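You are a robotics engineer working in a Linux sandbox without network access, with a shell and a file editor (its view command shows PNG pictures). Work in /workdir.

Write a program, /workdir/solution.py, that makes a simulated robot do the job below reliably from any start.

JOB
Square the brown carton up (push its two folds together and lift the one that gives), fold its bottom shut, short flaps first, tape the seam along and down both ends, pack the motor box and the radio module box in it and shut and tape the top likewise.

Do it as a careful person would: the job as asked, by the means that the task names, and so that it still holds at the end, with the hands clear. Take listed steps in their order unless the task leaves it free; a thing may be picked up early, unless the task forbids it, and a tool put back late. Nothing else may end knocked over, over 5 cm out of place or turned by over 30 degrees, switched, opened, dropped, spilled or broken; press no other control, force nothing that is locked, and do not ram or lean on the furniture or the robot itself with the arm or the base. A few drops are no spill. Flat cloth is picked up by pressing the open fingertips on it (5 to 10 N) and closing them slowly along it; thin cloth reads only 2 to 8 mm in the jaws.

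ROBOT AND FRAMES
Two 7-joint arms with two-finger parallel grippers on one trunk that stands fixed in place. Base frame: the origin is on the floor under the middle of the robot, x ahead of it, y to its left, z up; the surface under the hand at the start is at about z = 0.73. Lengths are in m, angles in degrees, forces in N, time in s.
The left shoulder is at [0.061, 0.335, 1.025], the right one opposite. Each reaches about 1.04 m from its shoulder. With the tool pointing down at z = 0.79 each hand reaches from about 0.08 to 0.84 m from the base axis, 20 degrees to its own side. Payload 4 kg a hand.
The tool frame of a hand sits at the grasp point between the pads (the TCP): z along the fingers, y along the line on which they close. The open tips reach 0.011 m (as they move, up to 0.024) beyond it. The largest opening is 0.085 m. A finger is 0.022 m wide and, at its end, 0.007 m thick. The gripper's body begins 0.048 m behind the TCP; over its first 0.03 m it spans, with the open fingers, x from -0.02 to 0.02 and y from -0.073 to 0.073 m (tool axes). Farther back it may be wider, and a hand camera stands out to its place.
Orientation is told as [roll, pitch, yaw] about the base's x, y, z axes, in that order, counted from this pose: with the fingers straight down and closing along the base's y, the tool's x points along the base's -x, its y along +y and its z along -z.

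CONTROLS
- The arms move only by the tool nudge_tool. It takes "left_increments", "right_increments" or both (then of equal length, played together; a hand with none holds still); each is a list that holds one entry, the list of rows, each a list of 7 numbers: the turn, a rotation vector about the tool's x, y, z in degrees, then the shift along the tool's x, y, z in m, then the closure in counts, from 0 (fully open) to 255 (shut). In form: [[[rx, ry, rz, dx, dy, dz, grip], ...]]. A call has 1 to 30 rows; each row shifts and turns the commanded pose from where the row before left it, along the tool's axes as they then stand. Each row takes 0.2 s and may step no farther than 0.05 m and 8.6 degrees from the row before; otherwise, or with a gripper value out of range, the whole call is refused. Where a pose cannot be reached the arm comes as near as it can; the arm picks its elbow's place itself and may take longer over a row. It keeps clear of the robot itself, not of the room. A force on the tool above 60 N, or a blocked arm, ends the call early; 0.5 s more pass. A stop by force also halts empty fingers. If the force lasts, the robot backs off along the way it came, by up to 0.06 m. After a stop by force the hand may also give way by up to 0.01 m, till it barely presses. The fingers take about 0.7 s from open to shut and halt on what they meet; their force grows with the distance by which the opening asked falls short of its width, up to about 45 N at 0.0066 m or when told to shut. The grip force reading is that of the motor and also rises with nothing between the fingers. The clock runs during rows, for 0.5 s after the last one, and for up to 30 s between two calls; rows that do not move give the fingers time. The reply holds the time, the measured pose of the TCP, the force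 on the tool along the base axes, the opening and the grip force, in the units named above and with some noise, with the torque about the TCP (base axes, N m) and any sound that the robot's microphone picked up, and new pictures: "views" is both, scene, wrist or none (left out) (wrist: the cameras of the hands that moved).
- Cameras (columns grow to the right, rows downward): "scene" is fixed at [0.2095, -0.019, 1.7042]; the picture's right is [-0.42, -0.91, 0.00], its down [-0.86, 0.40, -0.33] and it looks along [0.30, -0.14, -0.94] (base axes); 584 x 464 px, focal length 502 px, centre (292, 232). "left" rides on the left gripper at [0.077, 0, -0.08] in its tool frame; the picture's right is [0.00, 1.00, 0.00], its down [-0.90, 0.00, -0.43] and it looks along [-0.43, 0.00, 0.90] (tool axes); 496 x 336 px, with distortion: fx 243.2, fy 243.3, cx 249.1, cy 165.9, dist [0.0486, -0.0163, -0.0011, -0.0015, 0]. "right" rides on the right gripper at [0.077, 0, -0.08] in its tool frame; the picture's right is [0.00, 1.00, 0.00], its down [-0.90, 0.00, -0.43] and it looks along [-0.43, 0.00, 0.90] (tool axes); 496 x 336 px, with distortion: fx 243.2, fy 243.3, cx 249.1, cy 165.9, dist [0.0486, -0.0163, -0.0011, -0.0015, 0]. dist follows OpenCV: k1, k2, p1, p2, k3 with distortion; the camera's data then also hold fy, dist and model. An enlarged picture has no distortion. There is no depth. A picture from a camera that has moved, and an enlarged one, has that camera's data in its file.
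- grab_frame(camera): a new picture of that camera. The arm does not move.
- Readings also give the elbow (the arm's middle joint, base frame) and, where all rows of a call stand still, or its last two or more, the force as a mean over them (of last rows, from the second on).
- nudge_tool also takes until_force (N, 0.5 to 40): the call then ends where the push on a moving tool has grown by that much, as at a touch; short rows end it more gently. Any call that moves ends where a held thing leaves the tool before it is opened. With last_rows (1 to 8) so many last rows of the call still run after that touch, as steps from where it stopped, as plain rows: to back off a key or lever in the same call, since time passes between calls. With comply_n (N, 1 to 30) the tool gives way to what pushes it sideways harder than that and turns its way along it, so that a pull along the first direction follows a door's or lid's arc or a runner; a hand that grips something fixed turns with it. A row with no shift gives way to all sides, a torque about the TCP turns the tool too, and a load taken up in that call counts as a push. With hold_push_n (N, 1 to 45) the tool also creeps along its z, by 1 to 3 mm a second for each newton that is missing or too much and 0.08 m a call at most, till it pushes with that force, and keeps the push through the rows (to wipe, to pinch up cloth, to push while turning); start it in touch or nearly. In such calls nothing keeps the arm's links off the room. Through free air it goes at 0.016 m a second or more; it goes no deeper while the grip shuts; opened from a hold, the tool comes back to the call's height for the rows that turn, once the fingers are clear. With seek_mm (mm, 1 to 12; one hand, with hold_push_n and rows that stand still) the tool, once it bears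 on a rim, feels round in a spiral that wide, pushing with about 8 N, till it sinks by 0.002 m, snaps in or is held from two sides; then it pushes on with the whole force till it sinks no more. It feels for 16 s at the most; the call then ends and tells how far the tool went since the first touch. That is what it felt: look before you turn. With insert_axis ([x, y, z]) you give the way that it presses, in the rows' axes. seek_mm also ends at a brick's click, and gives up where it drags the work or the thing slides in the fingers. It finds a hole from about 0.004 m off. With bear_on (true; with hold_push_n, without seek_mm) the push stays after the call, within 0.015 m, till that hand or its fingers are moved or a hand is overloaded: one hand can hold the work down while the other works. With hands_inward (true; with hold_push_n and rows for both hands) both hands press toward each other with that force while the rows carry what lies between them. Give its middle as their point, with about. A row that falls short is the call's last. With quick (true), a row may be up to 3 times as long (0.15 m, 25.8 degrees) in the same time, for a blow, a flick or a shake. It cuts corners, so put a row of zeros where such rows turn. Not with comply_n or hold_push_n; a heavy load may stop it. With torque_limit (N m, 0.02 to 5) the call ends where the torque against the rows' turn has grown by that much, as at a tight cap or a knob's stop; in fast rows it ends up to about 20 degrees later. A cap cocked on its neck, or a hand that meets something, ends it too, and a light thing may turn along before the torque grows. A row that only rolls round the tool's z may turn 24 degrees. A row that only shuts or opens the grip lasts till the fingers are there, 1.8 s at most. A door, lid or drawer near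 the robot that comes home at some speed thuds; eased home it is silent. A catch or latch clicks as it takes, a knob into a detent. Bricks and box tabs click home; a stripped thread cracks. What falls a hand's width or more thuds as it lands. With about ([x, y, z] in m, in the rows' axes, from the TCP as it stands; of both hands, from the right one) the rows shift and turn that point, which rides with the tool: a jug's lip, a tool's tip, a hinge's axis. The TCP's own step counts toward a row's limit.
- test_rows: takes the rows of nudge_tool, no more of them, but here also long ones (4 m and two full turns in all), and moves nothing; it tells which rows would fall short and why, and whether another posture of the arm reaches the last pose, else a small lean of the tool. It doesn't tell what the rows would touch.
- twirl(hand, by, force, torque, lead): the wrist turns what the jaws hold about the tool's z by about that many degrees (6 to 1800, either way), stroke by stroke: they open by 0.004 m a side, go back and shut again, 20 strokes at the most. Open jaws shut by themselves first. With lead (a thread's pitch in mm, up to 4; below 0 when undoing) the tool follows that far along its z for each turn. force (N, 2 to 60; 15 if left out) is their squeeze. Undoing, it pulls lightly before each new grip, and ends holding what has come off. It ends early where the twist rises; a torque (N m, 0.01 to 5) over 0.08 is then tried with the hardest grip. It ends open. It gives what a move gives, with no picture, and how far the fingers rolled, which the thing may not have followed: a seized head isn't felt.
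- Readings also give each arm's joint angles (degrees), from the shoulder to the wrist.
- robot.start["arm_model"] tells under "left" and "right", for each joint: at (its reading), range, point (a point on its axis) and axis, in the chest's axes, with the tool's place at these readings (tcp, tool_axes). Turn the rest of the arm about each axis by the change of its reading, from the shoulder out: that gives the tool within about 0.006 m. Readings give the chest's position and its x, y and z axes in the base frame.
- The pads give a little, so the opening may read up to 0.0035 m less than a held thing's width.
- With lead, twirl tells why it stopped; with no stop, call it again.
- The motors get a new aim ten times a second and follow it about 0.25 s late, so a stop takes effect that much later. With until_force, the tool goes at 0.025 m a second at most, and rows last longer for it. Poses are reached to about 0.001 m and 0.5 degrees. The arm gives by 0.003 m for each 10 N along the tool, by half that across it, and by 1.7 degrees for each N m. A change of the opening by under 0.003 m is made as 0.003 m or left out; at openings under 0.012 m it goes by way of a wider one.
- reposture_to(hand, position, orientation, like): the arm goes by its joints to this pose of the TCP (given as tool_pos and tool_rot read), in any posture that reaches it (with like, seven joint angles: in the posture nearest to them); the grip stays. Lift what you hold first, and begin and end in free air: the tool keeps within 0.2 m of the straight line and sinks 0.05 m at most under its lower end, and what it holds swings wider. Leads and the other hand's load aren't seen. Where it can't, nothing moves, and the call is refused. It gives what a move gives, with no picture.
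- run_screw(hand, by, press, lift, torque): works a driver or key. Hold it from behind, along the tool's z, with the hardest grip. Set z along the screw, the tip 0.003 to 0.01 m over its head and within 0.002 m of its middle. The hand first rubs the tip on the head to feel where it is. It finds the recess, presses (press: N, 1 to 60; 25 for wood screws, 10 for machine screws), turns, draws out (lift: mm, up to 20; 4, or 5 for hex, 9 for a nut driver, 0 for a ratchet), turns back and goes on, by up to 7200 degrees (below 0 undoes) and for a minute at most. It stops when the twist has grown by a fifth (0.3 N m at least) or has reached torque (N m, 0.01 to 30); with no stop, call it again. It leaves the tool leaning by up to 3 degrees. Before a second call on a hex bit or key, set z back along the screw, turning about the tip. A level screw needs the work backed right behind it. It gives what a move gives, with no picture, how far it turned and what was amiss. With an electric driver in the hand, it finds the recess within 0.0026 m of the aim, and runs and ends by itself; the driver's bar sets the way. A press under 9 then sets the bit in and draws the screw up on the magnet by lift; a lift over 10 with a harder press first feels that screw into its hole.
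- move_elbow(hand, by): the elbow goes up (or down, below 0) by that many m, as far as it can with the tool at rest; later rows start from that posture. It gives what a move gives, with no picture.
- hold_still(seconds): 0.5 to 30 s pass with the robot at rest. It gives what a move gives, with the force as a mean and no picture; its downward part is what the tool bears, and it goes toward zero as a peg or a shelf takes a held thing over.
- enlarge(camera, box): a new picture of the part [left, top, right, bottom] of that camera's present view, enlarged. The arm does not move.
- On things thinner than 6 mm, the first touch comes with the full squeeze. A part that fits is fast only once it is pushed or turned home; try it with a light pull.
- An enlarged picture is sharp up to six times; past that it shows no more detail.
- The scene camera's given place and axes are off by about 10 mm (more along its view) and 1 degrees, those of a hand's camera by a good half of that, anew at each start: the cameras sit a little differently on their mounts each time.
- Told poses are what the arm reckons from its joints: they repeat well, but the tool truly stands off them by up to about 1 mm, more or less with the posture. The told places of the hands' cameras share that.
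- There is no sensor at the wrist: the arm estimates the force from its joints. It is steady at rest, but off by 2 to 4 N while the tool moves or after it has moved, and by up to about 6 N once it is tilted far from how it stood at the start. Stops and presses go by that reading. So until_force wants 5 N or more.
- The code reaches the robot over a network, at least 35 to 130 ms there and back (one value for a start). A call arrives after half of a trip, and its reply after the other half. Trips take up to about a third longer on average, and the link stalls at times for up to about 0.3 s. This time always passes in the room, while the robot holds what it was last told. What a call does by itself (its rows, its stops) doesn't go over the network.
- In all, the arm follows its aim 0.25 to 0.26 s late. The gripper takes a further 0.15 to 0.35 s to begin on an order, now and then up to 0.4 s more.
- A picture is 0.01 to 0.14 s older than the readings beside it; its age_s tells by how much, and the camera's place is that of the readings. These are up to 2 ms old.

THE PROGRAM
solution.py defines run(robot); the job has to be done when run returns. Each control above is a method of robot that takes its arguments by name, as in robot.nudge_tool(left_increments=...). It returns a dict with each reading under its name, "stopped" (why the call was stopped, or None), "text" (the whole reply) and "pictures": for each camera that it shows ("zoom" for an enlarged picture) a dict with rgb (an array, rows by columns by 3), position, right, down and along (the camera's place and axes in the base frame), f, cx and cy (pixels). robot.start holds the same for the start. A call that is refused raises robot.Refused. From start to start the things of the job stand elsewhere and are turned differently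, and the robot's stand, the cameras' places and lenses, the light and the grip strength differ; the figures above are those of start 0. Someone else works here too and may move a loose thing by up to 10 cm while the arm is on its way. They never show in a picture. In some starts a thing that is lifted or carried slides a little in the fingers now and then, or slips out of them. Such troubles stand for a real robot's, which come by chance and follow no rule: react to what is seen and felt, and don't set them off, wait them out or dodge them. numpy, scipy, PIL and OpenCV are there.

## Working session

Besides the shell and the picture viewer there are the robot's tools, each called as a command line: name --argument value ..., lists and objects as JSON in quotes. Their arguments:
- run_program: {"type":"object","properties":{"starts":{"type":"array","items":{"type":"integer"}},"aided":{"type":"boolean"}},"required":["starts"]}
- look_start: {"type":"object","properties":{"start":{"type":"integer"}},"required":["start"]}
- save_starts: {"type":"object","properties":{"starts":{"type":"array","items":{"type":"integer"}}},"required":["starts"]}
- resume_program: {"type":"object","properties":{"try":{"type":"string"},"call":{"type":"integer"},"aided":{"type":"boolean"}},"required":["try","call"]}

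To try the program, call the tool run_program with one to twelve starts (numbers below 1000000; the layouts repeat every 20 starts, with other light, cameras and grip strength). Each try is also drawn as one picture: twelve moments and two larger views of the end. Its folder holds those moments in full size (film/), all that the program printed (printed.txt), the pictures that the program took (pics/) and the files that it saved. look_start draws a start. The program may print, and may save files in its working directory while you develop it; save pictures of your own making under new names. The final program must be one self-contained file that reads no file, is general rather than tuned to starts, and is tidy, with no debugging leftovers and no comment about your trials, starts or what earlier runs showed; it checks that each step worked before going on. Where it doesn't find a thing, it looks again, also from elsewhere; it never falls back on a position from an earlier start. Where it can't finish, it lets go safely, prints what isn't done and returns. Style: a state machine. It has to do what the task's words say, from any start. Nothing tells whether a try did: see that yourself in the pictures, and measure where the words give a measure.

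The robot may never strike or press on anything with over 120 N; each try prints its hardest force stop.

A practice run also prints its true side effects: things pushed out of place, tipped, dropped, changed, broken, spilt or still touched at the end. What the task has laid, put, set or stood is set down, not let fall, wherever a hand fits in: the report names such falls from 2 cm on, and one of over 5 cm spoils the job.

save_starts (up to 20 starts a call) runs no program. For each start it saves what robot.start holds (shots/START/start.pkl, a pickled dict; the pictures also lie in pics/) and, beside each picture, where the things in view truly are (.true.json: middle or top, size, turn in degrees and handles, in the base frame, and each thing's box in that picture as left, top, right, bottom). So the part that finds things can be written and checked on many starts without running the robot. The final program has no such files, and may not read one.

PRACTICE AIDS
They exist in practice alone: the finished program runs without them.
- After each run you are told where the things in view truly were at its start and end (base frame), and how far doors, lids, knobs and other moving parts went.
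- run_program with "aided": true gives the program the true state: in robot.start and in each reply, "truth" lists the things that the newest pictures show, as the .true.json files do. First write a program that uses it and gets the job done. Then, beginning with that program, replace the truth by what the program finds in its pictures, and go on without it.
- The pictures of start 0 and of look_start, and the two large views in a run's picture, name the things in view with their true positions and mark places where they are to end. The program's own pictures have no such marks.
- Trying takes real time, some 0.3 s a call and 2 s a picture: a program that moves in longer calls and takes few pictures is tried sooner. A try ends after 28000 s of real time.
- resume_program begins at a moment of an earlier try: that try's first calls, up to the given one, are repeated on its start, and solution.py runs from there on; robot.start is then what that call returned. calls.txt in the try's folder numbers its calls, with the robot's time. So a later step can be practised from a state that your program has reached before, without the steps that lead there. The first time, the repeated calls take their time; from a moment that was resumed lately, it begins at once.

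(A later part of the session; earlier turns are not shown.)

```bash
cd /workdir; cat src/e_poses.py src/f_bench.py
```

```text
# ---------------------------------------------------------------------------------- poses

def pressing_poses(flat, height):
    """Closed fingertips on the flat carton, far enough apart to steer it."""
    return both(lambda hand: touching(flat.at(-SIDE[hand] * 0.09, 0, 0.011 + height), Z,
                                      leaning(heading(SIDE[hand] * 70), 14), SHUT))


def squaring_poses(flat, angle, back=0.0):
    """The right hand bars one fold; the left one straddles the other, raised by this angle."""
    squeeze = np.interp(angle, [0, 1, 2, 4, 6, 8, 10, 20, 30, 50, 70], [2, 14, 22, 27, 27, 18, 14, 8, 5, 3, 2])
    squeeze = squeeze / 1000 - back

    lean, width, wall = 20, 0.04, 2 * HALF_LENGTH
    fold = flat.at(0.03 - wall * cosd(angle) - CARD * sind(angle), 0,
                   CARD + wall * sind(angle) - CARD * cosd(angle) * (angle > 0))
    height = (TABLE + wall * sind(angle) - width * sind(lean)
              + np.interp(angle, [0, 10, 45, 80, 110], [0.0175, 0.015, 0.005, 0.003, 0.005]))
    under = max(0, fold[2] - height) * min(sind(lean) / cosd(lean), cosd(angle) / sind(max(angle, 1)))
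    axes = frame(-Z * cosd(lean) + flat.e * sind(lean), flat.n)
    lifter = (at_height(fold + (under + squeeze) * flat.e, height) - fingertip(width) * axes[:, 2]
              + width / 2 * (flat.e * cosd(lean) + Z * sind(lean)))

    bar_lean, bar_width = np.interp(angle, [40, 85], [0, 24]), 0.0485
    rise = 0.002 + 0.022 * sind(bar_lean)
    along = 0.17 + CARD * angle / 90 - squeeze - (angle > 40) * (rise - CARD) * cosd(angle) / sind(max(angle, 30))
    bar_axes = leaning(flat.e, bar_lean)
    bar = flat.at(along, 0, rise) + 0.011 * bar_axes[:, 0] - fingertip(bar_width) * bar_axes[:, 2]
    return {"left": Pose(lifter, axes, width), "right": Pose(bar, bar_axes, bar_width)}


def pinching_poses(place, angle, gap):
    """Closed fingertips against both long walls, turned by this angle about the line between them."""
    camera_side = spin(place.n, angle) @ place.e

    def pose(hand):
        out = SIDE[hand] * place.n
        axes = spin(camera_side, SIDE[hand] * 20 * cosd(angle) + place.yaw * sind(angle)) @ frame(-out, camera_side)
        return touching(place.centre + (HALF_WIDTH + CARD + gap) * out, out, axes, SHUT)
    return both(pose)


def on_flap(hinge, out, angle, radius):
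    """A point on the outer face of a flap that is folded by this angle, and the normal there."""
    normal = out * cosd(angle) + Z * sind(angle)
    return hinge + radius * (Z * cosd(angle) - out * sind(angle)) + 0.002 * normal, normal


def end_for(top, hand):
    """The way to the hand's end of the carton: the near end for the hand that it stands in front of."""
    return np.sign(0.1 - top.centre[1]) * SIDE[hand] * top.e


def short_flap_pose(top, hand, angle):
    out = end_for(top, hand)
    axes = spin(end_for(top, "right"), np.interp(angle, [0, 70, 130], [22, 8, 4])) @ leaning(out, 6)
    radius = np.interp(angle, [60, 125], [0.05, 0.045])
    return touching(*on_flap(top.at(0, 0, -0.0055) + 0.102 * out, out, angle, radius), axes, SHUT)


def long_flap_pose(top, hand, angle):
    """The fingertips press on the flap's edge while its crease is stiff, so that the carton does not slide."""
    out = SIDE[hand] * top.n
    point, normal = on_flap(top.at(0, SIDE[hand] * 0.072, -0.0015), out, angle,
                            np.interp(angle, [25, 50, 80], [FLAP - 0.004, 0.048, 0.042]))
    overlap = np.interp(angle, [0, 25, 45], [0.011, 0.0065, 0])
    return touching(point - overlap * normal, normal, leaning(out, 30), OPEN)


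def keeping_pose(top, height):
    """One finger on each short flap."""
    return touching(top.at(0, 0.03, height), Z, leaning(top.n), OPEN)


def straddling_pose(top, height):
    """One finger on each long flap, at the near end of the seam."""
    return touching(top.at(-0.075, 0, height), Z, frame(-Z * cosd(10) + top.e * sind(10), top.e), 0.06)


def steadying_pose(top, height, across=0.053):
    """Both fingers on the left long flap, clear of the tape."""
    return touching(top.at(0.02, across, height), Z, leaning(top.n, 30), OPEN)


def gun_pose(top, along, up, slope, across=0.0):
    """The gun's roller at this point, with its handle rising toward the robot by the slope."""
    axes = frame(top.n, top.e * cosd(slope) - Z * sind(slope))
    return Pose(top.at(along, across, up) - axes @ ROLLER, axes, SHUT)


def rolling_pose(top, along, up, facing, slope, force):
    """The aim that presses the roller on a point of the carton with this force, as the arm gives."""
    normal = top.e * cosd(facing) + Z * sind(facing)
    pose = gun_pose(top, along, up, slope).shifted(ROLLER_RADIUS * normal)
    swing = np.cross(top.n, pose.axes @ ROLLER)
    return pose.shifted(-force * (vec(0.0011, 0.0011, 0.0005) * normal + 0.05 * (swing @ normal) * swing))


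def paths_of(poses):
    """From a list of poses for both hands to a list for each hand."""
    return {hand: [entry[hand] for entry in poses] for hand in poses[0]}


# ---------------------------------------------------------------------------------- bench

LEAFLET_HALF_WIDTH, LEAFLET_HEIGHT, LEAFLET_LEAN = 0.21, 0.265, 30
CLOTH_HEIGHT = 0.045
# The ys and yaws at which the gun can pass to the right of its arm's shoulder, and to the left.
SITES = ((np.arange(-0.16, 0.04, 0.01), (14, 17, 20)), (np.arange(0.16, 0.21, 0.01), (-2, 1, 4)))
END_WALL = HALF_LENGTH + 0.004
TAPE_LEG = 0.058
FAR_SLOPE, NEAR_SLOPE = 92, 32
# Balls (x, y, z, radius) that cover a hand and the gun in it, in the tool's axes.
HAND_BALLS = np.array([(0, 0, 0, 0.03), (0, 0.05, -0.06, 0.025), (0, -0.05, -0.06, 0.025),
                       (0.077, 0, -0.08, 0.03), (0, 0, -0.13, 0.046), (0, 0, -HAND, 0.048)])
GUN_BALLS = np.array([(*ROLL, ROLL_RADIUS + 0.005), (*ROLLER, 0.03)])


def balls_of(pose, balls=HAND_BALLS):
    return np.column_stack([pose.point + balls[:, :3] @ pose.axes.T, balls[:, 3]])


def landmarks(views):
    """Points in space that show in two of the views."""
    sift, points = cv2.SIFT_create(contrastThreshold=0.02), [np.zeros((0, 3))]
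    marks = [sift.detectAndCompute((160 * view.light).clip(0, 255).astype(np.uint8), 1 - view.hidden)
             for view in views]
    for first, second in itertools.combinations(range(len(views)), 2):
        if min(len(marks[first][0]), len(marks[second][0])) < 10:
            continue
        matches = [best for best, other in cv2.BFMatcher().knnMatch(marks[first][1], marks[second][1], k=2)
                   if best.distance < 0.75 * other.distance]
        if len(matches) < 4:
            continue
        eye, rays = views[first].rays(np.array([marks[first][0][m.queryIdx].pt for m in matches]))
        other_eye, others = views[second].rays(np.array([marks[second][0][m.trainIdx].pt for m in matches]))
        normals = np.cross(rays, others)
        parallax = np.linalg.norm(normals, axis=1) + 1e-9
        depth = np.sum(np.cross(other_eye - eye, others) * normals, axis=1) / parallax ** 2
        meeting = (np.abs(normals @ (other_eye - eye)) < 0.004 * parallax) & (parallax > 0.2) & (depth > 0.1)
        points.append((eye + rays * depth[:, None])[meeting])
    return np.vstack(points)


class Bench:
    """What stands in the way on the table, and the places that this leaves for the work."""

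    def __init__(self, views, shoulders, carton, gun):
        self.shoulders = shoulders
        self.right_end = gun.centre[1] - 0.14
        self.edge = self._find_edge(views)
        self.leaflet, self.leaflet_half_width = self._find_leaflet(views)
        self.cloth = self._find_cloth(views, carton)
        self.flat_place = self._plan_flat_place()
        self._wrists, self._balls = self._work_envelope()
        self.site = max((Place(vec(x, y, TABLE), yaw) for x in np.arange(0.36, 0.55, 0.01)
                         for ys, yaws in SITES for y in ys for yaw in yaws),
                        key=lambda site: min(self.margin(site), 0.04) - 0.0003 * abs(site.yaw - 17)
                        - 0.03 * np.linalg.norm(site.centre - self.flat_place.centre))

    @staticmethod
    def _find_edge(views):
        """The x at which the views most often turn bright: the table's front edge."""
        xs = np.arange(0.12, 0.42, 0.004)
        grid = np.array([[[(x + y * sind(skew), y, TABLE) for x in xs] for y in np.arange(-0.45, 0.45, 0.02)]
                         for skew in range(-2, 3)])
        votes = 0
        for view in views:
            pixels = view.project(grid)
            bare = view.sample(view.hidden | view.mask(("card",)), pixels, 1) == 0
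            light = np.where(bare, view.sample(view.light, pixels), np.nan)
            votes += np.sum(light[..., 3:] > np.maximum(1.08 * light[..., :-3], 0.7), axis=1)
        return xs[votes.max(axis=0).argmax()] + 0.006

    @staticmethod
    def _find_cloth(views, carton):
        """The least and the greatest x and y of the clothes that lie to the left of the carton."""
        rims = [patch.rim for view in views for patch in view.patches(("orange",), TABLE + 0.03)
                if patch.area > 0.006 and patch.middle[1] > carton.centre[1] + 0.2]
        return np.percentile(np.vstack(rims), [2, 98], axis=0) if rims else None

    @staticmethod
    def _find_leaflet(views):
        """The middle of the foot of the leaflet that leans back behind the work, and its half width."""
        points = landmarks(views)
        height = points[:, 2] - TABLE
        feet = (points - np.outer(height, X * sind(LEAFLET_LEAN) / cosd(LEAFLET_LEAN) + Z))[
            (height > 0.03) & (height < LEAFLET_HEIGHT) & (points[:, 0] > 0.45)]

        def on_line(place):
            return np.abs(place.local(feet)[:, 0]) < 0.01

        line = max((Place(vec(x, 0, TABLE), yaw) for x in np.arange(0.45, 0.95, 0.005)
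                    for yaw in range(-20, 21, 2)), key=lambda place: on_line(place).sum())
        along, across, _ = line.local(feet[on_line(line)]).T
        if len(across) < 40:
            raise Setback("the leaflet was not found")
        right, left = np.percentile(across, [1, 99])
        unseen = max(0, 2 * LEAFLET_HALF_WIDTH - 0.03 - (left - right))
        return Place(line.at(np.median(along), (left + right) / 2), line.yaw), LEAFLET_HALF_WIDTH + unseen / 2

    def clearance(self, balls):
        """The least distance of these balls from the leaflet and the cloth."""
        along, across, up = self.leaflet.local(balls[:, :3]).T
        distance = np.max([up * sind(LEAFLET_LEAN) - along * cosd(LEAFLET_LEAN), up - LEAFLET_HEIGHT,
                           np.abs(across) - self.leaflet_half_width], axis=0)
        if self.cloth is not None:
            beside = np.maximum(self.cloth[0] - balls[:, :2], balls[:, :2] - self.cloth[1]).max(axis=1)
            distance = np.minimum(distance, np.maximum(beside, up - CLOTH_HEIGHT))
        return np.min(distance - balls[:, 3])

    def evasion(self, pose, with_gun):
        """How far a hand in this pose has to give way, back and up, to pass clear of things."""
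        balls = balls_of(pose, np.vstack([HAND_BALLS, GUN_BALLS]) if with_gun else HAND_BALLS)
        return next(way for way in np.arange(0, 1, 0.005)
                    if self.clearance(balls + way * np.append(BACK_AND_UP, 0)) > 0.015)

    def drawn_back(self, place, points, gap):
        """The place, moved toward the robot until these points of it clear what stands behind."""
        for _ in range(40):
            balls = np.column_stack([placed([points], place)[0], np.zeros(len(points))])
            if self.clearance(balls) > gap:
                break
            place = place._replace(centre=place.centre - 0.005 * X)
        return place

    def _plan_flat_place(self):
        y = 0.1 if self.cloth is None else min(0.1, self.cloth[0, 1] - 0.26)
        rim = np.array([(along, 0.12, 0) for along in np.linspace(-0.17, 0.17, 9)])
        return self.drawn_back(Place(vec(max(0.46, self.edge + 0.15), y, TABLE), -90), rim, 0.025)

    def _work_envelope(self):
        """Wrists and balls of the poses that limit where the standing carton can be worked on."""
        pinch = paths_of([pinching_poses(Place(0.82 * Z, 0), 0, 0.03), pinching_poses(Place(0.885 * Z, 0), 90, 0.03)])
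        gun = [gun_pose(Place(height * Z, 0), *station) for height in TOP.values() for station in (
            (0.135, 0.08, FAR_SLOPE), (0.126, -TAPE_LEG, FAR_SLOPE), (-0.06, 0.012, 49),
            (-0.125, 0, NEAR_SLOPE), (-0.125, -TAPE_LEG, NEAR_SLOPE))]
        poses = {"left": pinch["left"][:1], "right": pinch["right"] + gun}
        corners = np.column_stack([block(TABLE * Z, END_WALL * X, HALF_WIDTH * Y, 0 * Z), np.full(8, 0.01)])
        balls = [balls_of(pose) for pose in pinch["left"] + poses["right"]] + [balls_of(pose, GUN_BALLS) for pose in gun]
        return both(lambda hand: np.array([pose.wrist for pose in poses[hand]])), np.vstack(balls + [corners])

    def margin(self, site):
        """By how much the work on a carton at this place stays within reach and clear of things."""
        ground = site.level(0)
        wrists = both(lambda hand: placed([self._wrists[hand]], ground)[0] - self.shoulders[hand])
        reach = np.linalg.norm(np.vstack(list(wrists.values())), axis=1)
        rightmost = self.shoulders["right"][1] + np.minimum(wrists["right"], elbow_for(wrists["right"]))[:, 1].min()
        balls = np.column_stack([placed([self._balls[:, :3]], ground)[0], self._balls[:, 3]])
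        near_corner = min(site.at(-END_WALL, side * HALF_WIDTH)[0] for side in (1, -1))
        return min(reach.min() - 0.245, 0.728 - reach.max(), self.clearance(balls),
                   near_corner - self.edge + 0.005, rightmost - 0.05 - self.right_end)

    def parking_spot(self, taken):
        """A free place for a box, to the left of the work and near the left shoulder."""
        def free(point):
            return (self.clearance(np.array([(*point, 0.07)])) > 0
                    and all(np.linalg.norm((point - other)[:2]) > 0.115 for other in taken))
        spots = [vec(x, y, TABLE) for x in np.arange(max(0.38, self.edge + 0.1), 0.8, 0.01)
                 for y in self.flat_place.centre[1] + np.arange(0.3, 0.6, 0.01)]
        return Place(min(filter(free, spots), key=lambda point: np.linalg.norm(point - self.shoulders["left"])), 0)
```

```bash
cd /workdir; head -c 29000 src/g_job.py
```

```text
# ------------------------------------------------------------------------------------ job

class State(Enum):
    SURVEY = "find the things"
    CLEAR = "move the boxes out of the way"
    ALIGN = "lay the flat carton ready"
    SQUARE = "square the carton up"
    STAND = "stand the carton bottom up"
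    FOLD_SHORT = "fold the short flaps"
    FOLD_LONG = "fold the long flaps"
    TAPE = "tape the seam"
    CHECK_TAPE = "check the tape"
    TURN = "turn the carton upright"
    PACK = "pack the boxes"
    DONE = "done"


TRIES = 8
GOOD_FIT, POOR_FIT = 0.6, 0.3
FOLDED = 25  # a flap that springs back to less than this has not been folded
SLOT = 0.043  # from the carton's middle to the place of a box in it
CARTON_FLOOR = 2 * CARD
SQUEEZE = 0.006


class Job:
    """The state machine. Each state is the method of its name and returns the next state."""

    def __init__(self, robot):
        self.robot = robot
        self.arms = Arms(robot)
        self.cameras = both(lambda hand: Camera(robot.start["pictures"][hand]))
        self.bench = None
        self.carton = self.gun = None
        self.boxes = {}
        self.upright = False

    def run(self, state):
        visits = collections.Counter()
        while state is not State.DONE:
            visits[state, self.upright] += 1
            if visits[state, self.upright] > TRIES:
                break
            print(state.value)
            try:
                state = getattr(self, state.name.lower())()
            except (Setback, self.robot.Refused) as setback:
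                print("setback:", setback)
                self.withdraw()
        self.withdraw()
        print("the carton is packed and taped" if state is State.DONE else "not done: " + self.undone(state))

    def undone(self, state):
        order = [step.value for step in State][:-1]
        closing = order[order.index(State.FOLD_SHORT.value):order.index(State.TURN.value)]
        steps = order + [step + " at the top" for step in closing]
        on_top = self.upright and state.value in closing
        return ", ".join(steps[steps.index(state.value + " at the top" * on_top):])

    # ---- looking

    def snap(self, hands=SIDE):
        return [View(self.robot.grab_frame(camera=hand)["pictures"][hand], self.cameras[hand]) for hand in hands]

    def look(self, poses):
        self.rest(*filter(self.arms.tangled, poses))
        self.arms.travel({hand: self.arms.at_ease(hand, pose) for hand, pose in poses.items()})
        return self.snap(poses)

    def side_for(self, hand, target, offset):
        """The side of the target that lies so many degrees inward from the hand's shoulder."""
        return heading(bearing(self.arms.shoulder[hand] - target) + SIDE[hand] * offset)

    def overview(self):
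        """Wide views of the whole table."""
        views = []
        for left, right in ((0.22, -0.15), (0.0, -0.37)):
            views += self.look({"left": viewing(vec(0.47, left, TABLE), heading(-105), 12, 0.45),
                                "right": viewing(vec(0.47, right, TABLE), heading(105), 12, 0.45)})
        return views

    def see(self, kinds, place, poses_for):
        """Look closely at a thing; if it is not near its last place, look over the table for it."""
        for attempt in range(4):
            sighting = recognise(self.look(poses_for(place, attempt)), kinds, place)
            if sighting.score > GOOD_FIT and sighting.place.near(place, 0.04, 360):
                return sighting
            place = sighting.place if sighting.score > POOR_FIT else spot(self.overview(), kinds[0])
        raise Setback(f"the {kinds[0].name} was not recognised")

    def see_carton(self, *kinds):
        height = np.vstack(kinds[0].shape(*kinds[0].angles))[:, 2].max() / 2
        sighting = self.see(kinds, self.carton, lambda place, attempt: both(lambda hand: viewing(
            place.at(0, 0, height), heading(SIDE[hand] * (65 + 20 * (attempt % 2))), 45, 0.35 + 0.02 * attempt)))
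        self.carton = sighting.place
        return sighting

    def see_standing(self, long_flaps, short_flaps):
        """Look at the standing carton, and bring it back to its site if it stands out of reach."""
        sighting = self.see_carton(*standing(self.upright, long_flaps, short_flaps))
        if self.bench.margin(self.carton) < min(self.bench.margin(self.bench.site), 0.01) - 0.015:
            height = 0.07 if self.upright else 0.087
            self.carry_carton(self.carton.at(0, 0, height), height, 0, TABLE + height + 0.02)
            sighting = self.see_carton(sighting.kind)
        return sighting

    def confirm(self, sighting, hands=SIDE):
        if not still_there(self.snap(hands), sighting):
            raise Setback(f"the {sighting.kind.name} has moved")

    # ---- moving

    def rest(self, *hands, work=0.0):
        """Take these hands to their own sides, away from the work at this y."""
        if hands:
            self.arms.travel({hand: Pose(vec(0.45, SIDE[hand] * max(0.37, SIDE[hand] * work + 0.28), 1.06),
                                         leaning(heading(-SIDE[hand] * 30)), OPEN) for hand in hands})
        for hand in filter(self.arms.tangled, hands):
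            self.arms.untangle(hand)

    def withdraw(self):
        """Put back what the hands hold, and take them out of the way."""
        try:
            self.arms.rise(1.0)
            if "right" in self.arms.carrying:
                self.return_gun()
            if "left" in self.arms.carrying:
                self.put_down("left", self.arms.carrying["left"])
            self.rest(*SIDE)
        except (Setback, self.robot.Refused) as setback:
            print("setback:", setback)

    def lower(self, poses):
        """Go down to these poses gently; anything met on the way is a setback."""
        if self.arms.move(poses, step=0.02, touch=14):
            raise Setback("a hand met something on its way down")

    def take(self, hand, grip, opening, name):
        """Close the hand on a thing that should be as wide as the grip."""
        self.arms.move({hand: grip.opened(opening).shifted(0.06 * Z)})
        self.lower({hand: grip.opened(opening)})
        if abs(self.arms.grip(hand, SHUT if hand == "right" else grip.width - 0.01) - grip.width) > 0.007:
            self.arms.grip(hand, opening)
            raise Setback(f"the {name} is not in the fingers")
        self.arms.carrying[hand] = grip.opened(opening)

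    def release(self, hand, pose):
        """Lower what the hand holds until it stands, and open the hand as the pose says."""
        self.arms.move({hand: pose.shifted(-0.001 * Z)}, step=0.004, touch=8)
        del self.arms.carrying[hand]
        self.arms.grip(hand, pose.width)

    def put_down(self, hand, pose):
        self.arms.travel({hand: pose.shifted(0.1 * Z)})
        self.arms.move({hand: pose.shifted(0.025 * Z)}, step=0.02)
        self.release(hand, pose)
        self.arms.rise(0.93, [hand])

    def carry_carton(self, pinch, end_height, angle, lift):
        """Pinch the carton at this point, turn it by the angle and set it down at the site."""
        arms, start = self.arms, Place(pinch, self.carton.yaw)
        end = self.bench.site.level(TABLE + end_height)
        for hand, pose in pinching_poses(Place(pinch + 0.16 * Z, start.yaw / 4), 0, 0.04).items():
            arms.travel({hand: pose})
        arms.move(paths_of([pinching_poses(start, 0, gap) for gap in (0.03, 0.012)]), step=0.025)
        arms.move(pinching_poses(start, 0, -SQUEEZE), step=0.003, rest=2)
        stations = [(start.level(pinch[2] + 0.015), 0)]
        stations += [(Place(at_height(pinch + share * (end.centre - pinch), lift), start.yaw / 4), share * angle)
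                     for share in np.linspace(0, 1, 2 + angle // 6)]
        stations += [(end.level(end.centre[2] + 0.012), angle)]
        arms.sweep(paths_of([pinching_poses(*station, -SQUEEZE) for station in stations]), step=0.015, turn=7)
        arms.move(pinching_poses(end, angle, -SQUEEZE), step=0.003, rest=2)
        self.carton = self.bench.site
        arms.move(pinching_poses(end, angle, 0.01), step=0.003)
        arms.move(paths_of([pinching_poses(end.level(end.centre[2] + 0.03), angle, 0.035),
                            pinching_poses(Place(at_height(end.centre, 1.0), end.yaw / 4), angle, 0.04)]))
        self.rest(*SIDE, work=end.centre[1])

    # ---- boxes

    def strain(self, grip, name):
        """How awkward it is for the left hand to hold a box like this."""
        fingers = grip.point + np.outer([1, -1], (grip.width / 2 + 0.016) * grip.axes[:, 1])
        crowding = sum(max(0, 0.02 - (np.abs(place.local(fingers)[:, :2]) - vec(*BOXES[other][1][:2]) / 2)
                           .max(axis=1).min()) for other, place in self.boxes.items() if other != name)
        reach = self.arms.reach("left", grip.shifted(0.08 * Z))
        roll = abs(self.arms.posture("left", grip)[6])
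        return (1 + grip.axes[2, 2] + max(0, roll - 130) / 100 + 10 * crowding + 20 * max(0, reach - 0.71)
                + 10 * max(0, 0.005 - self.bench.clearance(balls_of(grip)[1:])))

    def see_box(self, name):
        sighting = self.see(box_kinds(name), self.boxes[name], lambda place, attempt: {"left": viewing(
            place.at(0, 0, 0.02), self.side_for("left", place.centre, 70 - 140 * (attempt % 2)), 30, 0.3)})
        self.boxes[name] = sighting.place
        return sighting

    def grip_for(self, box):
        size = np.ptp(box.kind.shape()[0], axis=0)
        tips = box.place.at(0, 0, max(0.015, size[2] - 0.022))
        grips = []
        for quarter, lean in itertools.product(range(4), (0, -18, 18, -35, 35)):
            axes, width = leaning(heading(box.place.yaw + 90 * quarter), lean), size[1 - quarter % 2]
            if width < 0.06:
                grips.append(Pose(tips - fingertip(width) * axes[:, 2], axes, width))
        return min(grips, key=lambda grip: self.strain(grip, box.kind.name))

    def pick_box(self, name):
        """Lift a box; give the grip as it would be with the box at the origin."""
        box = self.see_box(name)
        grip = self.grip_for(box)
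        views = self.look({"left": grip.opened(OPEN).shifted(0.1 * Z)})
        closer = refine(views, box.kind, box.place)
        if closer.score < POOR_FIT or not closer.place.near(box.place, 0.008, 8):
            raise Setback(f"the {name} has moved")
        grip = grip.shifted((closer.place.centre - box.place.centre) / 2)
        self.take("left", grip, grip.width + 0.024, name)
        self.arms.rise(grip.point[2] + 0.08, ["left"])
        return grip.shifted(-(box.place.centre + closer.place.centre) / 2)

    @staticmethod
    def regrip(grip, centre, yaw):
        """The same grip on a box that stands at this centre, with the hand's camera on this side."""
        turn = spin(Z, yaw - bearing(grip.axes[:, 0]))
        return Pose(centre + turn @ grip.point, turn @ grip.axes, grip.width)

    def park_box(self, name, grip):
        parking = self.bench.parking_spot([place.centre for other, place in self.boxes.items() if other != name])
        grip = min((self.regrip(grip, parking.centre, yaw) for yaw in (0, 90, -90, 180)),
                   key=lambda grip: self.strain(grip, name))
        self.put_down("left", grip.opened(grip.width + 0.024))
        self.boxes[name] = Place(parking.centre, bearing(grip.axes[:, 0]))

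    # ---- the states

    def survey(self):
        for camera in self.cameras.values():
            camera.error = np.zeros(7)
        views = self.overview()
        flat = recognise(views, [FLAT], spot(views, FLAT))
        centre = np.maximum(flat.place.centre, (0.45, -0.25, 0))
        for hand, other in itertools.permutations(SIDE):
            self.rest(other, work=centre[1])
            for offset, slant, distance in ((60, 30, 0.38), (140, 8, 0.28), (220, 8, 0.4), (290, 35, 0.33)):
                views += self.look({hand: viewing(centre, self.side_for(hand, centre, offset), slant, distance)})
        flat = refine(views, FLAT, flat_by_slits(views, flat.place), calibrate=True)
        if flat.score < 0.7:
            raise Setback("the flat carton was not recognised")
        self.carton, self.gun = flat.place, spot(views, GUN)
        self.bench = Bench(views, self.arms.shoulder, self.carton, self.gun)
        self.arms.evasion = lambda hand, pose: self.bench.evasion(pose, hand == "right" and hand in self.arms.carrying)
        self.boxes = {name: spot(views, box_kinds(name)[0]) for name in BOXES}
        return State.CLEAR

    def clear(self):
        self.rest("right")
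        for name in sorted(BOXES, key=lambda name: -self.boxes[name].centre[1]):
            if self.boxes[name].centre[1] < self.bench.flat_place.centre[1] + 0.28:
                self.park_box(name, self.pick_box(name))
        return State.ALIGN

    def align(self):
        flat, goal = self.see_carton(FLAT), self.bench.flat_place
        if self.carton.near(goal, 0.02, 6):
            return State.SQUARE
        for hand, pose in pressing_poses(self.carton, 0.1).items():
            self.arms.travel({hand: pose})
        self.confirm(flat)
        self.lower(pressing_poses(self.carton, 0.006))
        self.arms.move(pressing_poses(self.carton, -0.006), step=0.003, rest=2)
        corners = CORNER_SIGNS * vec(0.17, 0.12, 0)
        path = [Place(vec(self.carton.centre[0], goal.centre[1], TABLE), self.carton.yaw)]
        path += [goal._replace(yaw=yaw) for yaw in np.linspace(self.carton.yaw, goal.yaw, 20)]
        path = [self.bench.drawn_back(place, corners, 0.01) for place in path]
        self.arms.move(paths_of([pressing_poses(place, -0.006) for place in path]), step=0.01, rest=1)
        self.carton = goal
        self.arms.rise(0.86)
        return State.SQUARE

    def square(self):
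        """Push the folds together, lift the left one, and bend it over so far that it springs back square."""
        arms = self.arms
        sighting = self.see_carton(FLAT, TUBE)
        shear, flat = 0, self.carton
        if sighting.kind is TUBE:
            shear = min(round(sighting.angles[0]), 88)
            flat = Place(self.carton.at(0, HALF_LENGTH * (1 - cosd(shear))), self.carton.yaw - 90)
        elif not flat.near(self.bench.flat_place, 0.025, 8):
            return State.ALIGN

        def lifting(angles):
            return [squaring_poses(flat, angle)["left"] for angle in angles]

        ready = squaring_poses(flat, shear, back=0.014)
        arms.rise(ready["left"].point[2] + 0.1)
        arms.travel(both(lambda hand: ready[hand].shifted(0.1 * Z)))
        self.confirm(sighting)
        self.lower(both(lambda hand: ready[hand].shifted(0.008 * Z * (shear > 0))))
        arms.move(squaring_poses(flat, shear), step=0.003, rest=2)
        if not shear:
            arms.move(paths_of([squaring_poses(flat, angle) for angle in (0.3, 0.6, 1, 1.5, 2, 3, 4, 5, 6)]), rest=2)
        arms.move(paths_of([squaring_poses(flat, angle) for angle in np.linspace(max(shear, 7), 88, 44 - shear // 2 + 1)]), rest=2)
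        away = squaring_poses(flat, 88, back=0.02)["right"]
        arms.move({"right": [away, away.shifted(0.1 * Z + 0.05 * flat.e), away.shifted(0.15 * Z + 0.2 * flat.e)]})
        arms.move({"left": lifting([*range(90, 131, 2), *range(131, 140)])}, rest=3)
        arms.move({"left": lifting(range(138, 89, -2))}, rest=3)
        arms.move({"left": arms.aim["left"].shifted(0.05 * Z)}, step=0.005)
        arms.rise(1.0)
        self.carton = Place(flat.at(HALF_LENGTH, 0), flat.yaw + 90)
        return State.STAND

    def stand(self):
        sighting = self.see_carton(TUBE, FLAT, *standing(False, [0], [0]))
        if sighting.kind is FLAT or sighting.angles[0] < 85 and sighting.kind is TUBE:
            return State.SQUARE
        if sighting.kind is TUBE:
            offset = LONG_CREASE - 0.015
            self.carry_carton(self.carton.at(-offset, 0, HALF_LENGTH + CARD), MIDDLE[False] + offset, 90, TABLE + 0.2)
        return State.FOLD_SHORT

    def fold_short(self):
        arms = self.arms
        sighting = self.see_standing([0], [0, 60])
        top = self.carton.level(TOP[self.upright])

        def folding(*span):
            return both(lambda hand: [short_flap_pose(top, hand, angle) for angle in range(*span)])

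        for hand in SIDE:
            arms.travel({hand: short_flap_pose(top, hand, -25).shifted(0.05 * Z)})
        self.confirm(sighting)
        self.lower(folding(-25, 88, 7))
        arms.move(folding(94, 123, 7), rest=2, touch=12)
        arms.move(folding(100, 51, -12))
        arms.rise(top.centre[2] + 0.1)
        return State.FOLD_LONG

    def fold_long(self):
        """Fold one long flap while the short ones are kept down, then the other, and press both flat."""
        arms = self.arms
        sighting = self.see_standing([0, 45], [60, 0])
        if sighting.angles[1::2].min() < FOLDED:
            return State.FOLD_SHORT
        top = self.carton.level(TOP[self.upright])
        angles = {"right": sighting.angles[0], "left": sighting.angles[2]}
        start = both(lambda hand: long_flap_pose(top, hand, angles[hand]))

        def folding(hand, *span):
            return [long_flap_pose(top, hand, angle) for angle in np.linspace(*span)]

        def fold(hand):
            arms.move({hand: start[hand].shifted(0.05 * Z)})
            self.lower({hand: start[hand].shifted(0.014 * Z)})
            arms.move({hand: folding(hand, angles[hand], 68, 16)}, step=0.005, rest=1)

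        arms.travel({"right": start["right"].shifted(0.06 * Z - 0.05 * top.n)})
        arms.travel({"left": keeping_pose(top, 0.11)})
        self.confirm(sighting)
        if max(angles.values()) < FOLDED:
            self.lower({"left": keeping_pose(top, -0.024)})
            fold("right")
            arms.move({"left": keeping_pose(top, 0.11)})
            fold("left")
        else:
            for hand in sorted(SIDE, key=angles.get, reverse=True):
                fold(hand)
        arms.move(both(lambda hand: folding(hand, 70, 95, 6)), rest=2)
        arms.move(both(lambda hand: folding(hand, 85, 45, 5)))
        arms.move(both(lambda hand: arms.aim[hand].shifted(0.1 * Z + 0.04 * SIDE[hand] * top.n)))
        return State.TAPE

    def tape(self):
        sighting = self.see_standing([45, 90, 0], [70])
        if sighting.angles[::2].min() < FOLDED:
            return State.FOLD_LONG
        self.pick_gun()
        self.run_gun(sighting)
        self.return_gun()
        return State.CHECK_TAPE

    def pick_gun(self):
        gun = self.see([GUN], self.gun, lambda place, attempt: {"right": viewing(
            place.at(0, 0, 0.03), heading(100 - 30 * attempt), 25, 0.33)})
        views = self.look({"right": viewing(gun.place.at(0.03, 0, 0.03), gun.place.e, 8, 0.27)})
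        closer = refine(views, GUN, gun.place)
        self.gun = closer.place
        if closer.score < GOOD_FIT or not closer.place.near(gun.place, 0.008, 5):
            raise Setback("the tape gun has moved")
        grip = Pose(self.gun.at(0, 0, GUN_GRIP_HEIGHT), leaning(self.gun.e), GUN_HANDLE_WIDTH)
        self.arms.travel({"right": grip.opened(0.06).shifted(0.1 * Z)})
        self.confirm(closer, ["right"])
        self.take("right", grip, 0.06, GUN.name)

    def run_gun(self, sighting):
        """Lay one strip up the far wall, along the seam and down the near wall, and cut it."""
        arms, top = self.arms, self.carton.level(TOP[self.upright])

        def roll(*stations, **pace):
            arms.raise_elbows("right")
            arms.move({"right": [rolling_pose(top, *station) for station in stations]}, **pace)

        arms.rise(1.0, ["right"])
        arms.travel({"left": viewing(top.centre, heading(85), 50, 0.4)})
        arms.travel({"right": gun_pose(top, 0, 1.04 - top.centre[2], 40)})
        self.confirm(sighting, ["left"])
        arms.move({"right": [gun_pose(top, 0.135, 0.08, FAR_SLOPE), gun_pose(top, 0.126, -TAPE_LEG, FAR_SLOPE)]},
                  step=0.025, turn=6)
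        arms.travel({"left": straddling_pose(top, 0.09)})
        arms.move({"left": straddling_pose(top, -0.009)}, step=0.006, rest=2)
        arms.heard.clear()
        roll((END_WALL, -TAPE_LEG, 0, FAR_SLOPE, 6), step=0.004, rest=2)
        roll((END_WALL, -0.005, 0, FAR_SLOPE, 6), (END_WALL, -0.003, 30, FAR_SLOPE, 4), step=0.005)
        arms.move({"right": [gun_pose(top, 0.108, 0.012, FAR_SLOPE), gun_pose(top, 0.094, 0.0135, FAR_SLOPE)]},
                  step=0.005)
        roll((0.089, 0, 90, FAR_SLOPE, 8), (0.04, 0, 90, FAR_SLOPE, 8), step=0.005, rest=2)
        arms.move({"left": [straddling_pose(top, 0.03), straddling_pose(top, 0.06).shifted(0.14 * top.n)]}, step=0.02)
        arms.travel({"left": steadying_pose(top, 0.04, 0.09)})
        arms.move({"left": [steadying_pose(top, 0.01), steadying_pose(top, -0.011)]}, step=0.005, rest=2)
        roll(*[(along, 0, 90, np.interp(along, [-0.1, 0.04], [NEAR_SLOPE, FAR_SLOPE]), 7)
               for along in np.linspace(0.03, -0.1, 14)], step=0.006, turn=3, rest=1)
        arms.move({"right": [gun_pose(top, along, up, NEAR_SLOPE)
                             for along, up in ((-0.118, 0.006), (-0.124, -0.002), (-0.124, -0.01))]}, step=0.004)
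        roll((-END_WALL, -0.01, 180, NEAR_SLOPE, 7.5), step=0.004, rest=1)
        roll((-END_WALL, -TAPE_LEG, 180, NEAR_SLOPE, 7.5), step=0.005, rest=1)
        roll((-END_WALL, -TAPE_LEG, 180, 46, 6), (-END_WALL, -TAPE_LEG, 180, 56, 4), turn=3, rest=1)
        arms.move({"right": [gun_pose(top, -0.135, -TAPE_LEG, 55), gun_pose(top, -0.135, 0.04, 55)]},
                  step=0.025)

    def return_gun(self):
        arms, top = self.arms, self.carton.level(TOP[self.upright])
        arms.rise(1.0, ["left"])
        arms.travel({"left": viewing(top.centre, heading(85), 50, 0.4)})
        arms.travel({"right": gun_pose(top, -0.04, 1.04 - top.centre[2], 40)})
        arms.travel({"right": arms.carrying["right"].level(1.0)})
        self.put_down("right", arms.carrying["right"])

    def check_tape(self):
        self.see_carton(*standing(self.upright, [90], [90]))
        top = self.carton.level(TOP[self.upright])
        ends = both(lambda hand: end_for(top, hand))
        views = self.look(both(lambda hand: viewing(top.at(0, 0, -0.02) + 0.07 * ends[hand],
                                                    unit(ends[hand] + 1.2 * SIDE[hand] * top.n), 55, 0.27)))
        seam = np.array([top.at(along, 0) for along in np.linspace(-0.09, 0.09, 19)])
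        shares = [tape_share(views, seam, 0.048 * top.n)]
        for end, view in zip(ends.values(), views):
            leg = np.array([top.at(0, 0, -down) + END_WALL * end for down in np.linspace(0.012, 0.04, 8)])
            shares.append(tape_share([view], leg, 0.048 * top.n))
        print("tape", shares)
        return State.DONE if self.upright else State.TURN

    def turn(self):
        self.see_carton(*standing(False, [90], [90]))
        self.carry_carton(at_height(self.carton.centre, TOP[False] - 0.083), 0.083, 180, TABLE + 0.17)
        self.upright = True
        return State.PACK

    def pack(self):
        """Look what the carton holds, and set the next box down in its free half."""
        arms = self.arms
        sighting = self.see_standing([0], [0])
        arms.travel({"right": viewing(self.carton.at(0, 0, 0.08), heading(-60), 45, 0.42)})
        inside = contents(self.look({"left": viewing(self.carton.at(0, 0, 0.04), self.carton.n, 5, 0.33)}), self.carton)
        outside = [name for name in BOXES if name not in inside]
        if not outside:
            return State.FOLD_SHORT
        name = outside[0]
        grip = self.pick_box(name)
        if grip.axes[2, 2] > -0.99:
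            self.park_box(name, grip)
            return State.PACK
        end = -1 if sum(inside.values()) > 0 else 1
        grip = self.regrip(grip, self.carton.at(end * SLOT, 0, CARTON_FLOOR), bearing(-end * self.carton.e))
        arms.travel({"left": arms.aim["left"].level(0.97)})
        arms.travel({"left": grip.level(0.97)})
        self.confirm(sighting, ["right"])
        arms.move({"left": grip.level(0.97)})
        self.lower({"left": grip.shifted(0.025 * Z)})
        self.release("left", grip.opened(grip.width + 0.012))
        self.boxes[name] = Place(at_height(grip.point, TABLE), self.carton.yaw)
        arms.move({"left": arms.aim["left"].level(0.97)}, step=0.02)
        return State.PACK


def run(robot):
    Job(robot).run(State.SURVEY)
```

```bash
cd /workdir; tail -c +29001 src/g_job.py; cat dev/hook.py; cat dev/x.py; cat dev/ed.py; cat mk.sh
```

```text
# ---- DEV HOOK
import pickle as _pk, traceback as _tb, time as _time, os as _os
np.set_printoptions(precision=3, suppress=True, linewidth=200)
_VERBOSE=True; _T={}; _LOG=[]; _N=[0]; _FRESH=set()
import sys as _sys, types as _types
_m=_types.ModuleType('sol'); _sys.modules['sol']=_m
for _c in (Place,Camera,Bench,Pose): _c.__module__='sol'; setattr(_m,_c.__name__,_c)
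class _Spy:
    def __init__(s,r):
        s._r=r; s.start=dict(r.start); s.Refused=r.Refused; s.note(r.start)
        if s.start['time_s']>0.5:
            z=_pk.load(open('/workdir/shots/0/start.pkl','rb')); s.start.setdefault('arm_model',z['arm_model']); s.start.update(pictures=z['pictures'])
            s.start.setdefault('chest position',z['chest position'])
    def note(s,r):
        t=r.get('truth')
        if t:
            t=t['things'] if isinstance(t,dict) else t
            _T.update({x['name']:x for x in t}); _FRESH.update(x['name'] for x in t)
    def __getattr__(s,n):
        def f(**k):
            _N[0]+=1; r=getattr(s._r,n)(**k); s.note(r)
            if r.get('time_s',0)>1700: raise _Abort()
            if n=='reposture_to': print(f'      [{_N[0]}] reposture',k['hand'],[int(q) for q in r[k['hand']+'_joint angles']])
            if n=='grab_frame': _LOG.append((_N[0],k['camera'],r['pictures'][k['camera']]))
            for l in r['text'].split('\n'):
                if 'short by' in l or (l.startswith('heard') and set(l[7:].split(', '))-{'rip'}): print(f'      [{_N[0]}]',l[:150])
            if r.get('stopped'): print(f'      [{_N[0]}] stop:',r['stopped'][:130])
            return r
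        return f
def _truth(kind):
    if kind.name in BOXES: t=_T[kind.name]; return vec(*t['centre']),t['yaw'],90
    if kind is GUN: t=_T['red tape gun']; return vec(*t['centre'])+spin(Z,t['yaw'])@vec(-0.047,-0.017,0),t['yaw'],360
    t=_T['brown carton']
    if kind is FLAT: return vec(*t['centre'])+0.07*heading(t['yaw']),t['yaw'],360
    if 'brown carton back wall' in _T and 'brown carton back wall' in _FRESH: return (vec(*t['centre'])+vec(*_T['brown carton back wall']['centre']))/2,t['yaw'],90
    return vec(*t['centre']),t['yaw'],90
def _flaps(): return ' '.join(sorted(''.join(w[0] for w in k.split()[2:]).upper()+f"{t['now']:.0f}" for k,t in _T.items() if 'now' in t and k in _FRESH))
_recognise=recognise
def recognise(views,kinds,place,radius=0.13):
    t0=_time.process_time(); s=_recognise(views,kinds,place,radius); e=''
    try: c,y,p=_truth(s.kind); e=f"err {(1000*(s.place.centre-c))[:2].round(1)} {wrap(s.place.yaw-y,p):.1f} "+(_flaps() if len(s.angles) and (s.score<0.8 or _VERBOSE) else '')
    except KeyError: pass
    print(f"   [{_N[0]}] saw {s.kind.name} {s.place.centre[:2]} {s.place.yaw:.1f} {s.angles.round(0)} q={s.score:.2f} moved {1000*np.linalg.norm(s.place.centre-place.centre):.0f} {e} ({_time.process_time()-t0:.1f}s)")
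    _FRESH.clear(); return s
def _wrap_state(name):
    f=getattr(Job,name)
    def g(self):
        a=self.arms; print(f"   [{_N[0]}] t={a.reading['time_s']:.0f}",*[[int(q) for q in a.reading[h+'_joint angles']] for h in SIDE])
        try: _pk.dump({k:v for k,v in self.__dict__.items() if k not in('robot','arms')}|{'state':name},open(f'job_{_N[0]}.pkl','wb'))
        except Exception as e: print('pickle',e)
        try: r=f(self)
        except Setback as e:
            _SETBACKS[0]+=1
            if _SETBACKS[0]>=_MAXSET: print('setback',e); raise _Abort()
            print('      at',[(x.name,x.lineno) for x in _tb.extract_tb(e.__traceback__)[1:4]],*[(a.measured(h).point,[int(q) for q in a.reading[h+'_joint angles']]) for h in SIDE]); raise
        if name=='survey':
            b=self.bench; print('   cams',*[(c.error*[1000,1000,1000,1,1,1,1]).round(1) for c in self.cameras.values()]); print(f'   edge {b.edge:.3f} leaflet',b.leaflet.centre[:2],b.leaflet.yaw,round(b.leaflet_half_width,3),'cloth',None if b.cloth is None else b.cloth.ravel(),'flat',b.flat_place.centre[:2],'site',b.site.centre[:2],b.site.yaw,round(b.margin(b.site),3))
        if name=='tape': print('   heard',{k:a.heard.count(k) for k in set(a.heard)})
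        return r
    setattr(Job,name,g)
for _s in State:
    if hasattr(Job,_s.name.lower()): _wrap_state(_s.name.lower())
_run=run
def _show(a,tag=''):
    print('     ',tag,*[f"{h[0]} lag {(1000*a.lag(h)).round(1)} F {a.force(h).round(1)} w {a.measured(h).width}" for h in SIDE],_flaps())
def _resumed(robot,run,n):
    job=Job(robot); d=_pk.load(open(f'/workdir/runs/{run}/job_{n}.pkl','rb')); st=d.pop('state'); job.__dict__.update(d); _N[0]=n
    if job.bench: job.arms.evasion=lambda hand,pose: job.bench.evasion(pose,hand=='right' and hand in job.arms.carrying)
    for h in SIDE:
        if job.arms.aim[h].width>0.083: job.arms.aim[h]=job.arms.aim[h].opened(OPEN)
    return job,State[st.upper()]
class _Abort(BaseException): pass
_SETBACKS=[0]; _MAXSET=6
def run(robot):
    out=_sys.stdout; _sys.stdout=open('log.txt','w',buffering=1)
    try:
        if 'experiment' in globals(): experiment(_Spy(robot))
        else: _run(_Spy(robot))
    except _Abort: print('ABORTED')
    except Exception: _tb.print_exc(file=_sys.stdout); print('CRASH',file=out)
    finally: _sys.stdout=out; _pk.dump(_LOG,open('views.pkl','wb')); _pk.dump(_ROWS,open('rows.pkl','wb'))
_move=Arms.move
def _move2(self,paths,step=0.04,turn=8.0,rest=0,touch=None):
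    r=_move(self,paths,step,turn,rest,touch)
    if max(np.linalg.norm(self.lag(h)) for h in paths)>0.006 or max(np.linalg.norm(self.force(h)) for h in paths)>9:
        fr=_sys._getframe(2); print(f'      [{_N[0]}] {fr.f_code.co_name}',*[f"{h[0]} lag {(1000*self.lag(h)).round(0)} F {self.force(h).round(0)}" for h in paths])
    return r
Arms.move=_move2
_still=still_there
def still_there(views,sighting):
    ex=fo=0
    for view in views:
        o=Outline(view,sighting.solids); ex+=len(o.pixels); d=np.linalg.norm(view.position-np.vstack(sighting.solids),axis=1).min()
        o.snap(view.mask(sighting.kind.colours),round(0.007*view.focal[0]/max(d,0.1))); fo+=len(o.pixels)
    print(f'      [{_N[0]}] confirm {sighting.kind.name} {fo}/{ex}'); return _still(views,sighting)
_ROWS=[]; _play=Arms._play
def _play2(self,rows,limits):
    before={h:(tuple(self.aim[h]),self.reading[h+'_joint angles']) for h in SIDE}; _play(self,rows,limits)
    _ROWS.append((_N[0],before,[{h:tuple(p) for h,p in r.items()} for r in rows],{h:self.reading[h+'_joint angles'] for h in SIDE},self.reading['stopped']))
    for h in rows[0]:
        q=self.reading[h+'_joint angles']
        if self.reading[h+'_elbow'][2]<0.98 or abs(q[5])>112 or max(abs(q[i]) for i in(0,2,4,6))>168: print(f'      [{_N[0]}] joints',h,[int(x) for x in q],'elbow',self.reading[h+'_elbow'])
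Arms._play=_play2

def _state(job,robot,tag,save=False):
    a=job.arms; top=job.carton.level(TOP[job.upright]); B=spin(Z,top.yaw); _FRESH.clear(); pic=robot.grab_frame(camera='scene')
    m=a.measured('right'); roller=top.local(m.point+m.axes@ROLLER); t=_T['brown carton']; c=top.local(vec(*t['centre']))
    slope=math.degrees(math.atan2(-m.axes[2,0],m.axes[:,0]@top.e))
    print(tag,'roller',(1000*roller).round(1),round(slope,1),'FR',(a.force('right')@B).round(1),'M',(vec(*a.reading['right_moment'])@B).round(2),'FL',(a.force('left')@B).round(1),'wall',(1000*c).round(),t['yaw'],'gun',(1000*top.local(vec(*_T['red tape gun']['centre']))).round(),a.heard,_flaps() if save else ''); a.heard.clear()
_rp=rolling_pose
_move3=Arms.move
def _move4(self,paths,step=0.04,turn=8.0,rest=0,touch=None):
    n=len(self.heard); r=_move3(self,paths,step,turn,rest,touch); fr=_sys._getframe(1)
    if fr.f_code.co_name in('roll','run_gun'):
        top=fr.f_locals['top']; B=spin(Z,top.yaw); m=self.measured('right'); roller=top.local(m.point+m.axes@ROLLER)
        print(f'        [{_N[0]}] roller',(1000*roller).round(),round(math.degrees(math.atan2(-m.axes[2,0],m.axes[:,0]@top.e))),'FR',(self.force('right')@B).round(1),'FL',(self.force('left')@B).round(1),'w',m.width,' '.join(self.heard[n:]))
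    return r
Arms.move=_move4
_cont=contents
def contents(views,carton):
    r=_cont(views,carton); print('   inside',r,{n:(1000*carton.local(vec(*_T[n]['centre']))).round() for n in BOXES if n in _T}); return r

def G(job,robot,tag,pic=True):
    a=job.arms; robot.grab_frame(camera='right'); t=_T['red tape gun']; m=a.measured('right')
    print(tag,'t',a.reading['time_s'],'z',m.point[2].round(3),'gun in tool',(1000*(vec(*t['centre'])-m.point)@m.axes).round(1),'F',a.force('right'),'M',(vec(*a.reading['right_moment'])@m.axes).round(2),'w',m.width,'grasp',a.reading['right_grasp_force'])
def experiment(robot):
    job,st=_resumed(robot,'059_start12',211); arms=job.arms
    job.see_standing([45,90,0],[70]); job.pick_gun(); G(job,robot,'taken'); print(_T['red tape gun'])
    for dz in (0.005,0.005,0.01,0.02,0.02,0.02,0.04,0.04,0.04):
        arms.move({'right':arms.aim['right'].shifted(dz*Z)},step=0.01,rest=1); G(job,robot,dz)
    for i in range(4):
        arms.reading=robot.hold_still(seconds=3); G(job,robot,'hold')
def sub(f,a,b,n=1):
    f='/workdir/'+f if not f.startswith('/') else f
    s=open(f).read(); assert s.count(a)>=1,(f,a); assert n==0 or s.count(a)==1,('multi',f,a); s=s.replace(a,b); open(f,'w').write(s)
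A,B,C,D,E,F,G=['src/'+x+'.py' for x in 'a_head b_arms c_vision d_models e_poses f_bench g_job'.split()]
#!/bin/bash
cd /workdir; cat src/*.py "$@" > solution.py; python3 -m py_compile solution.py
```

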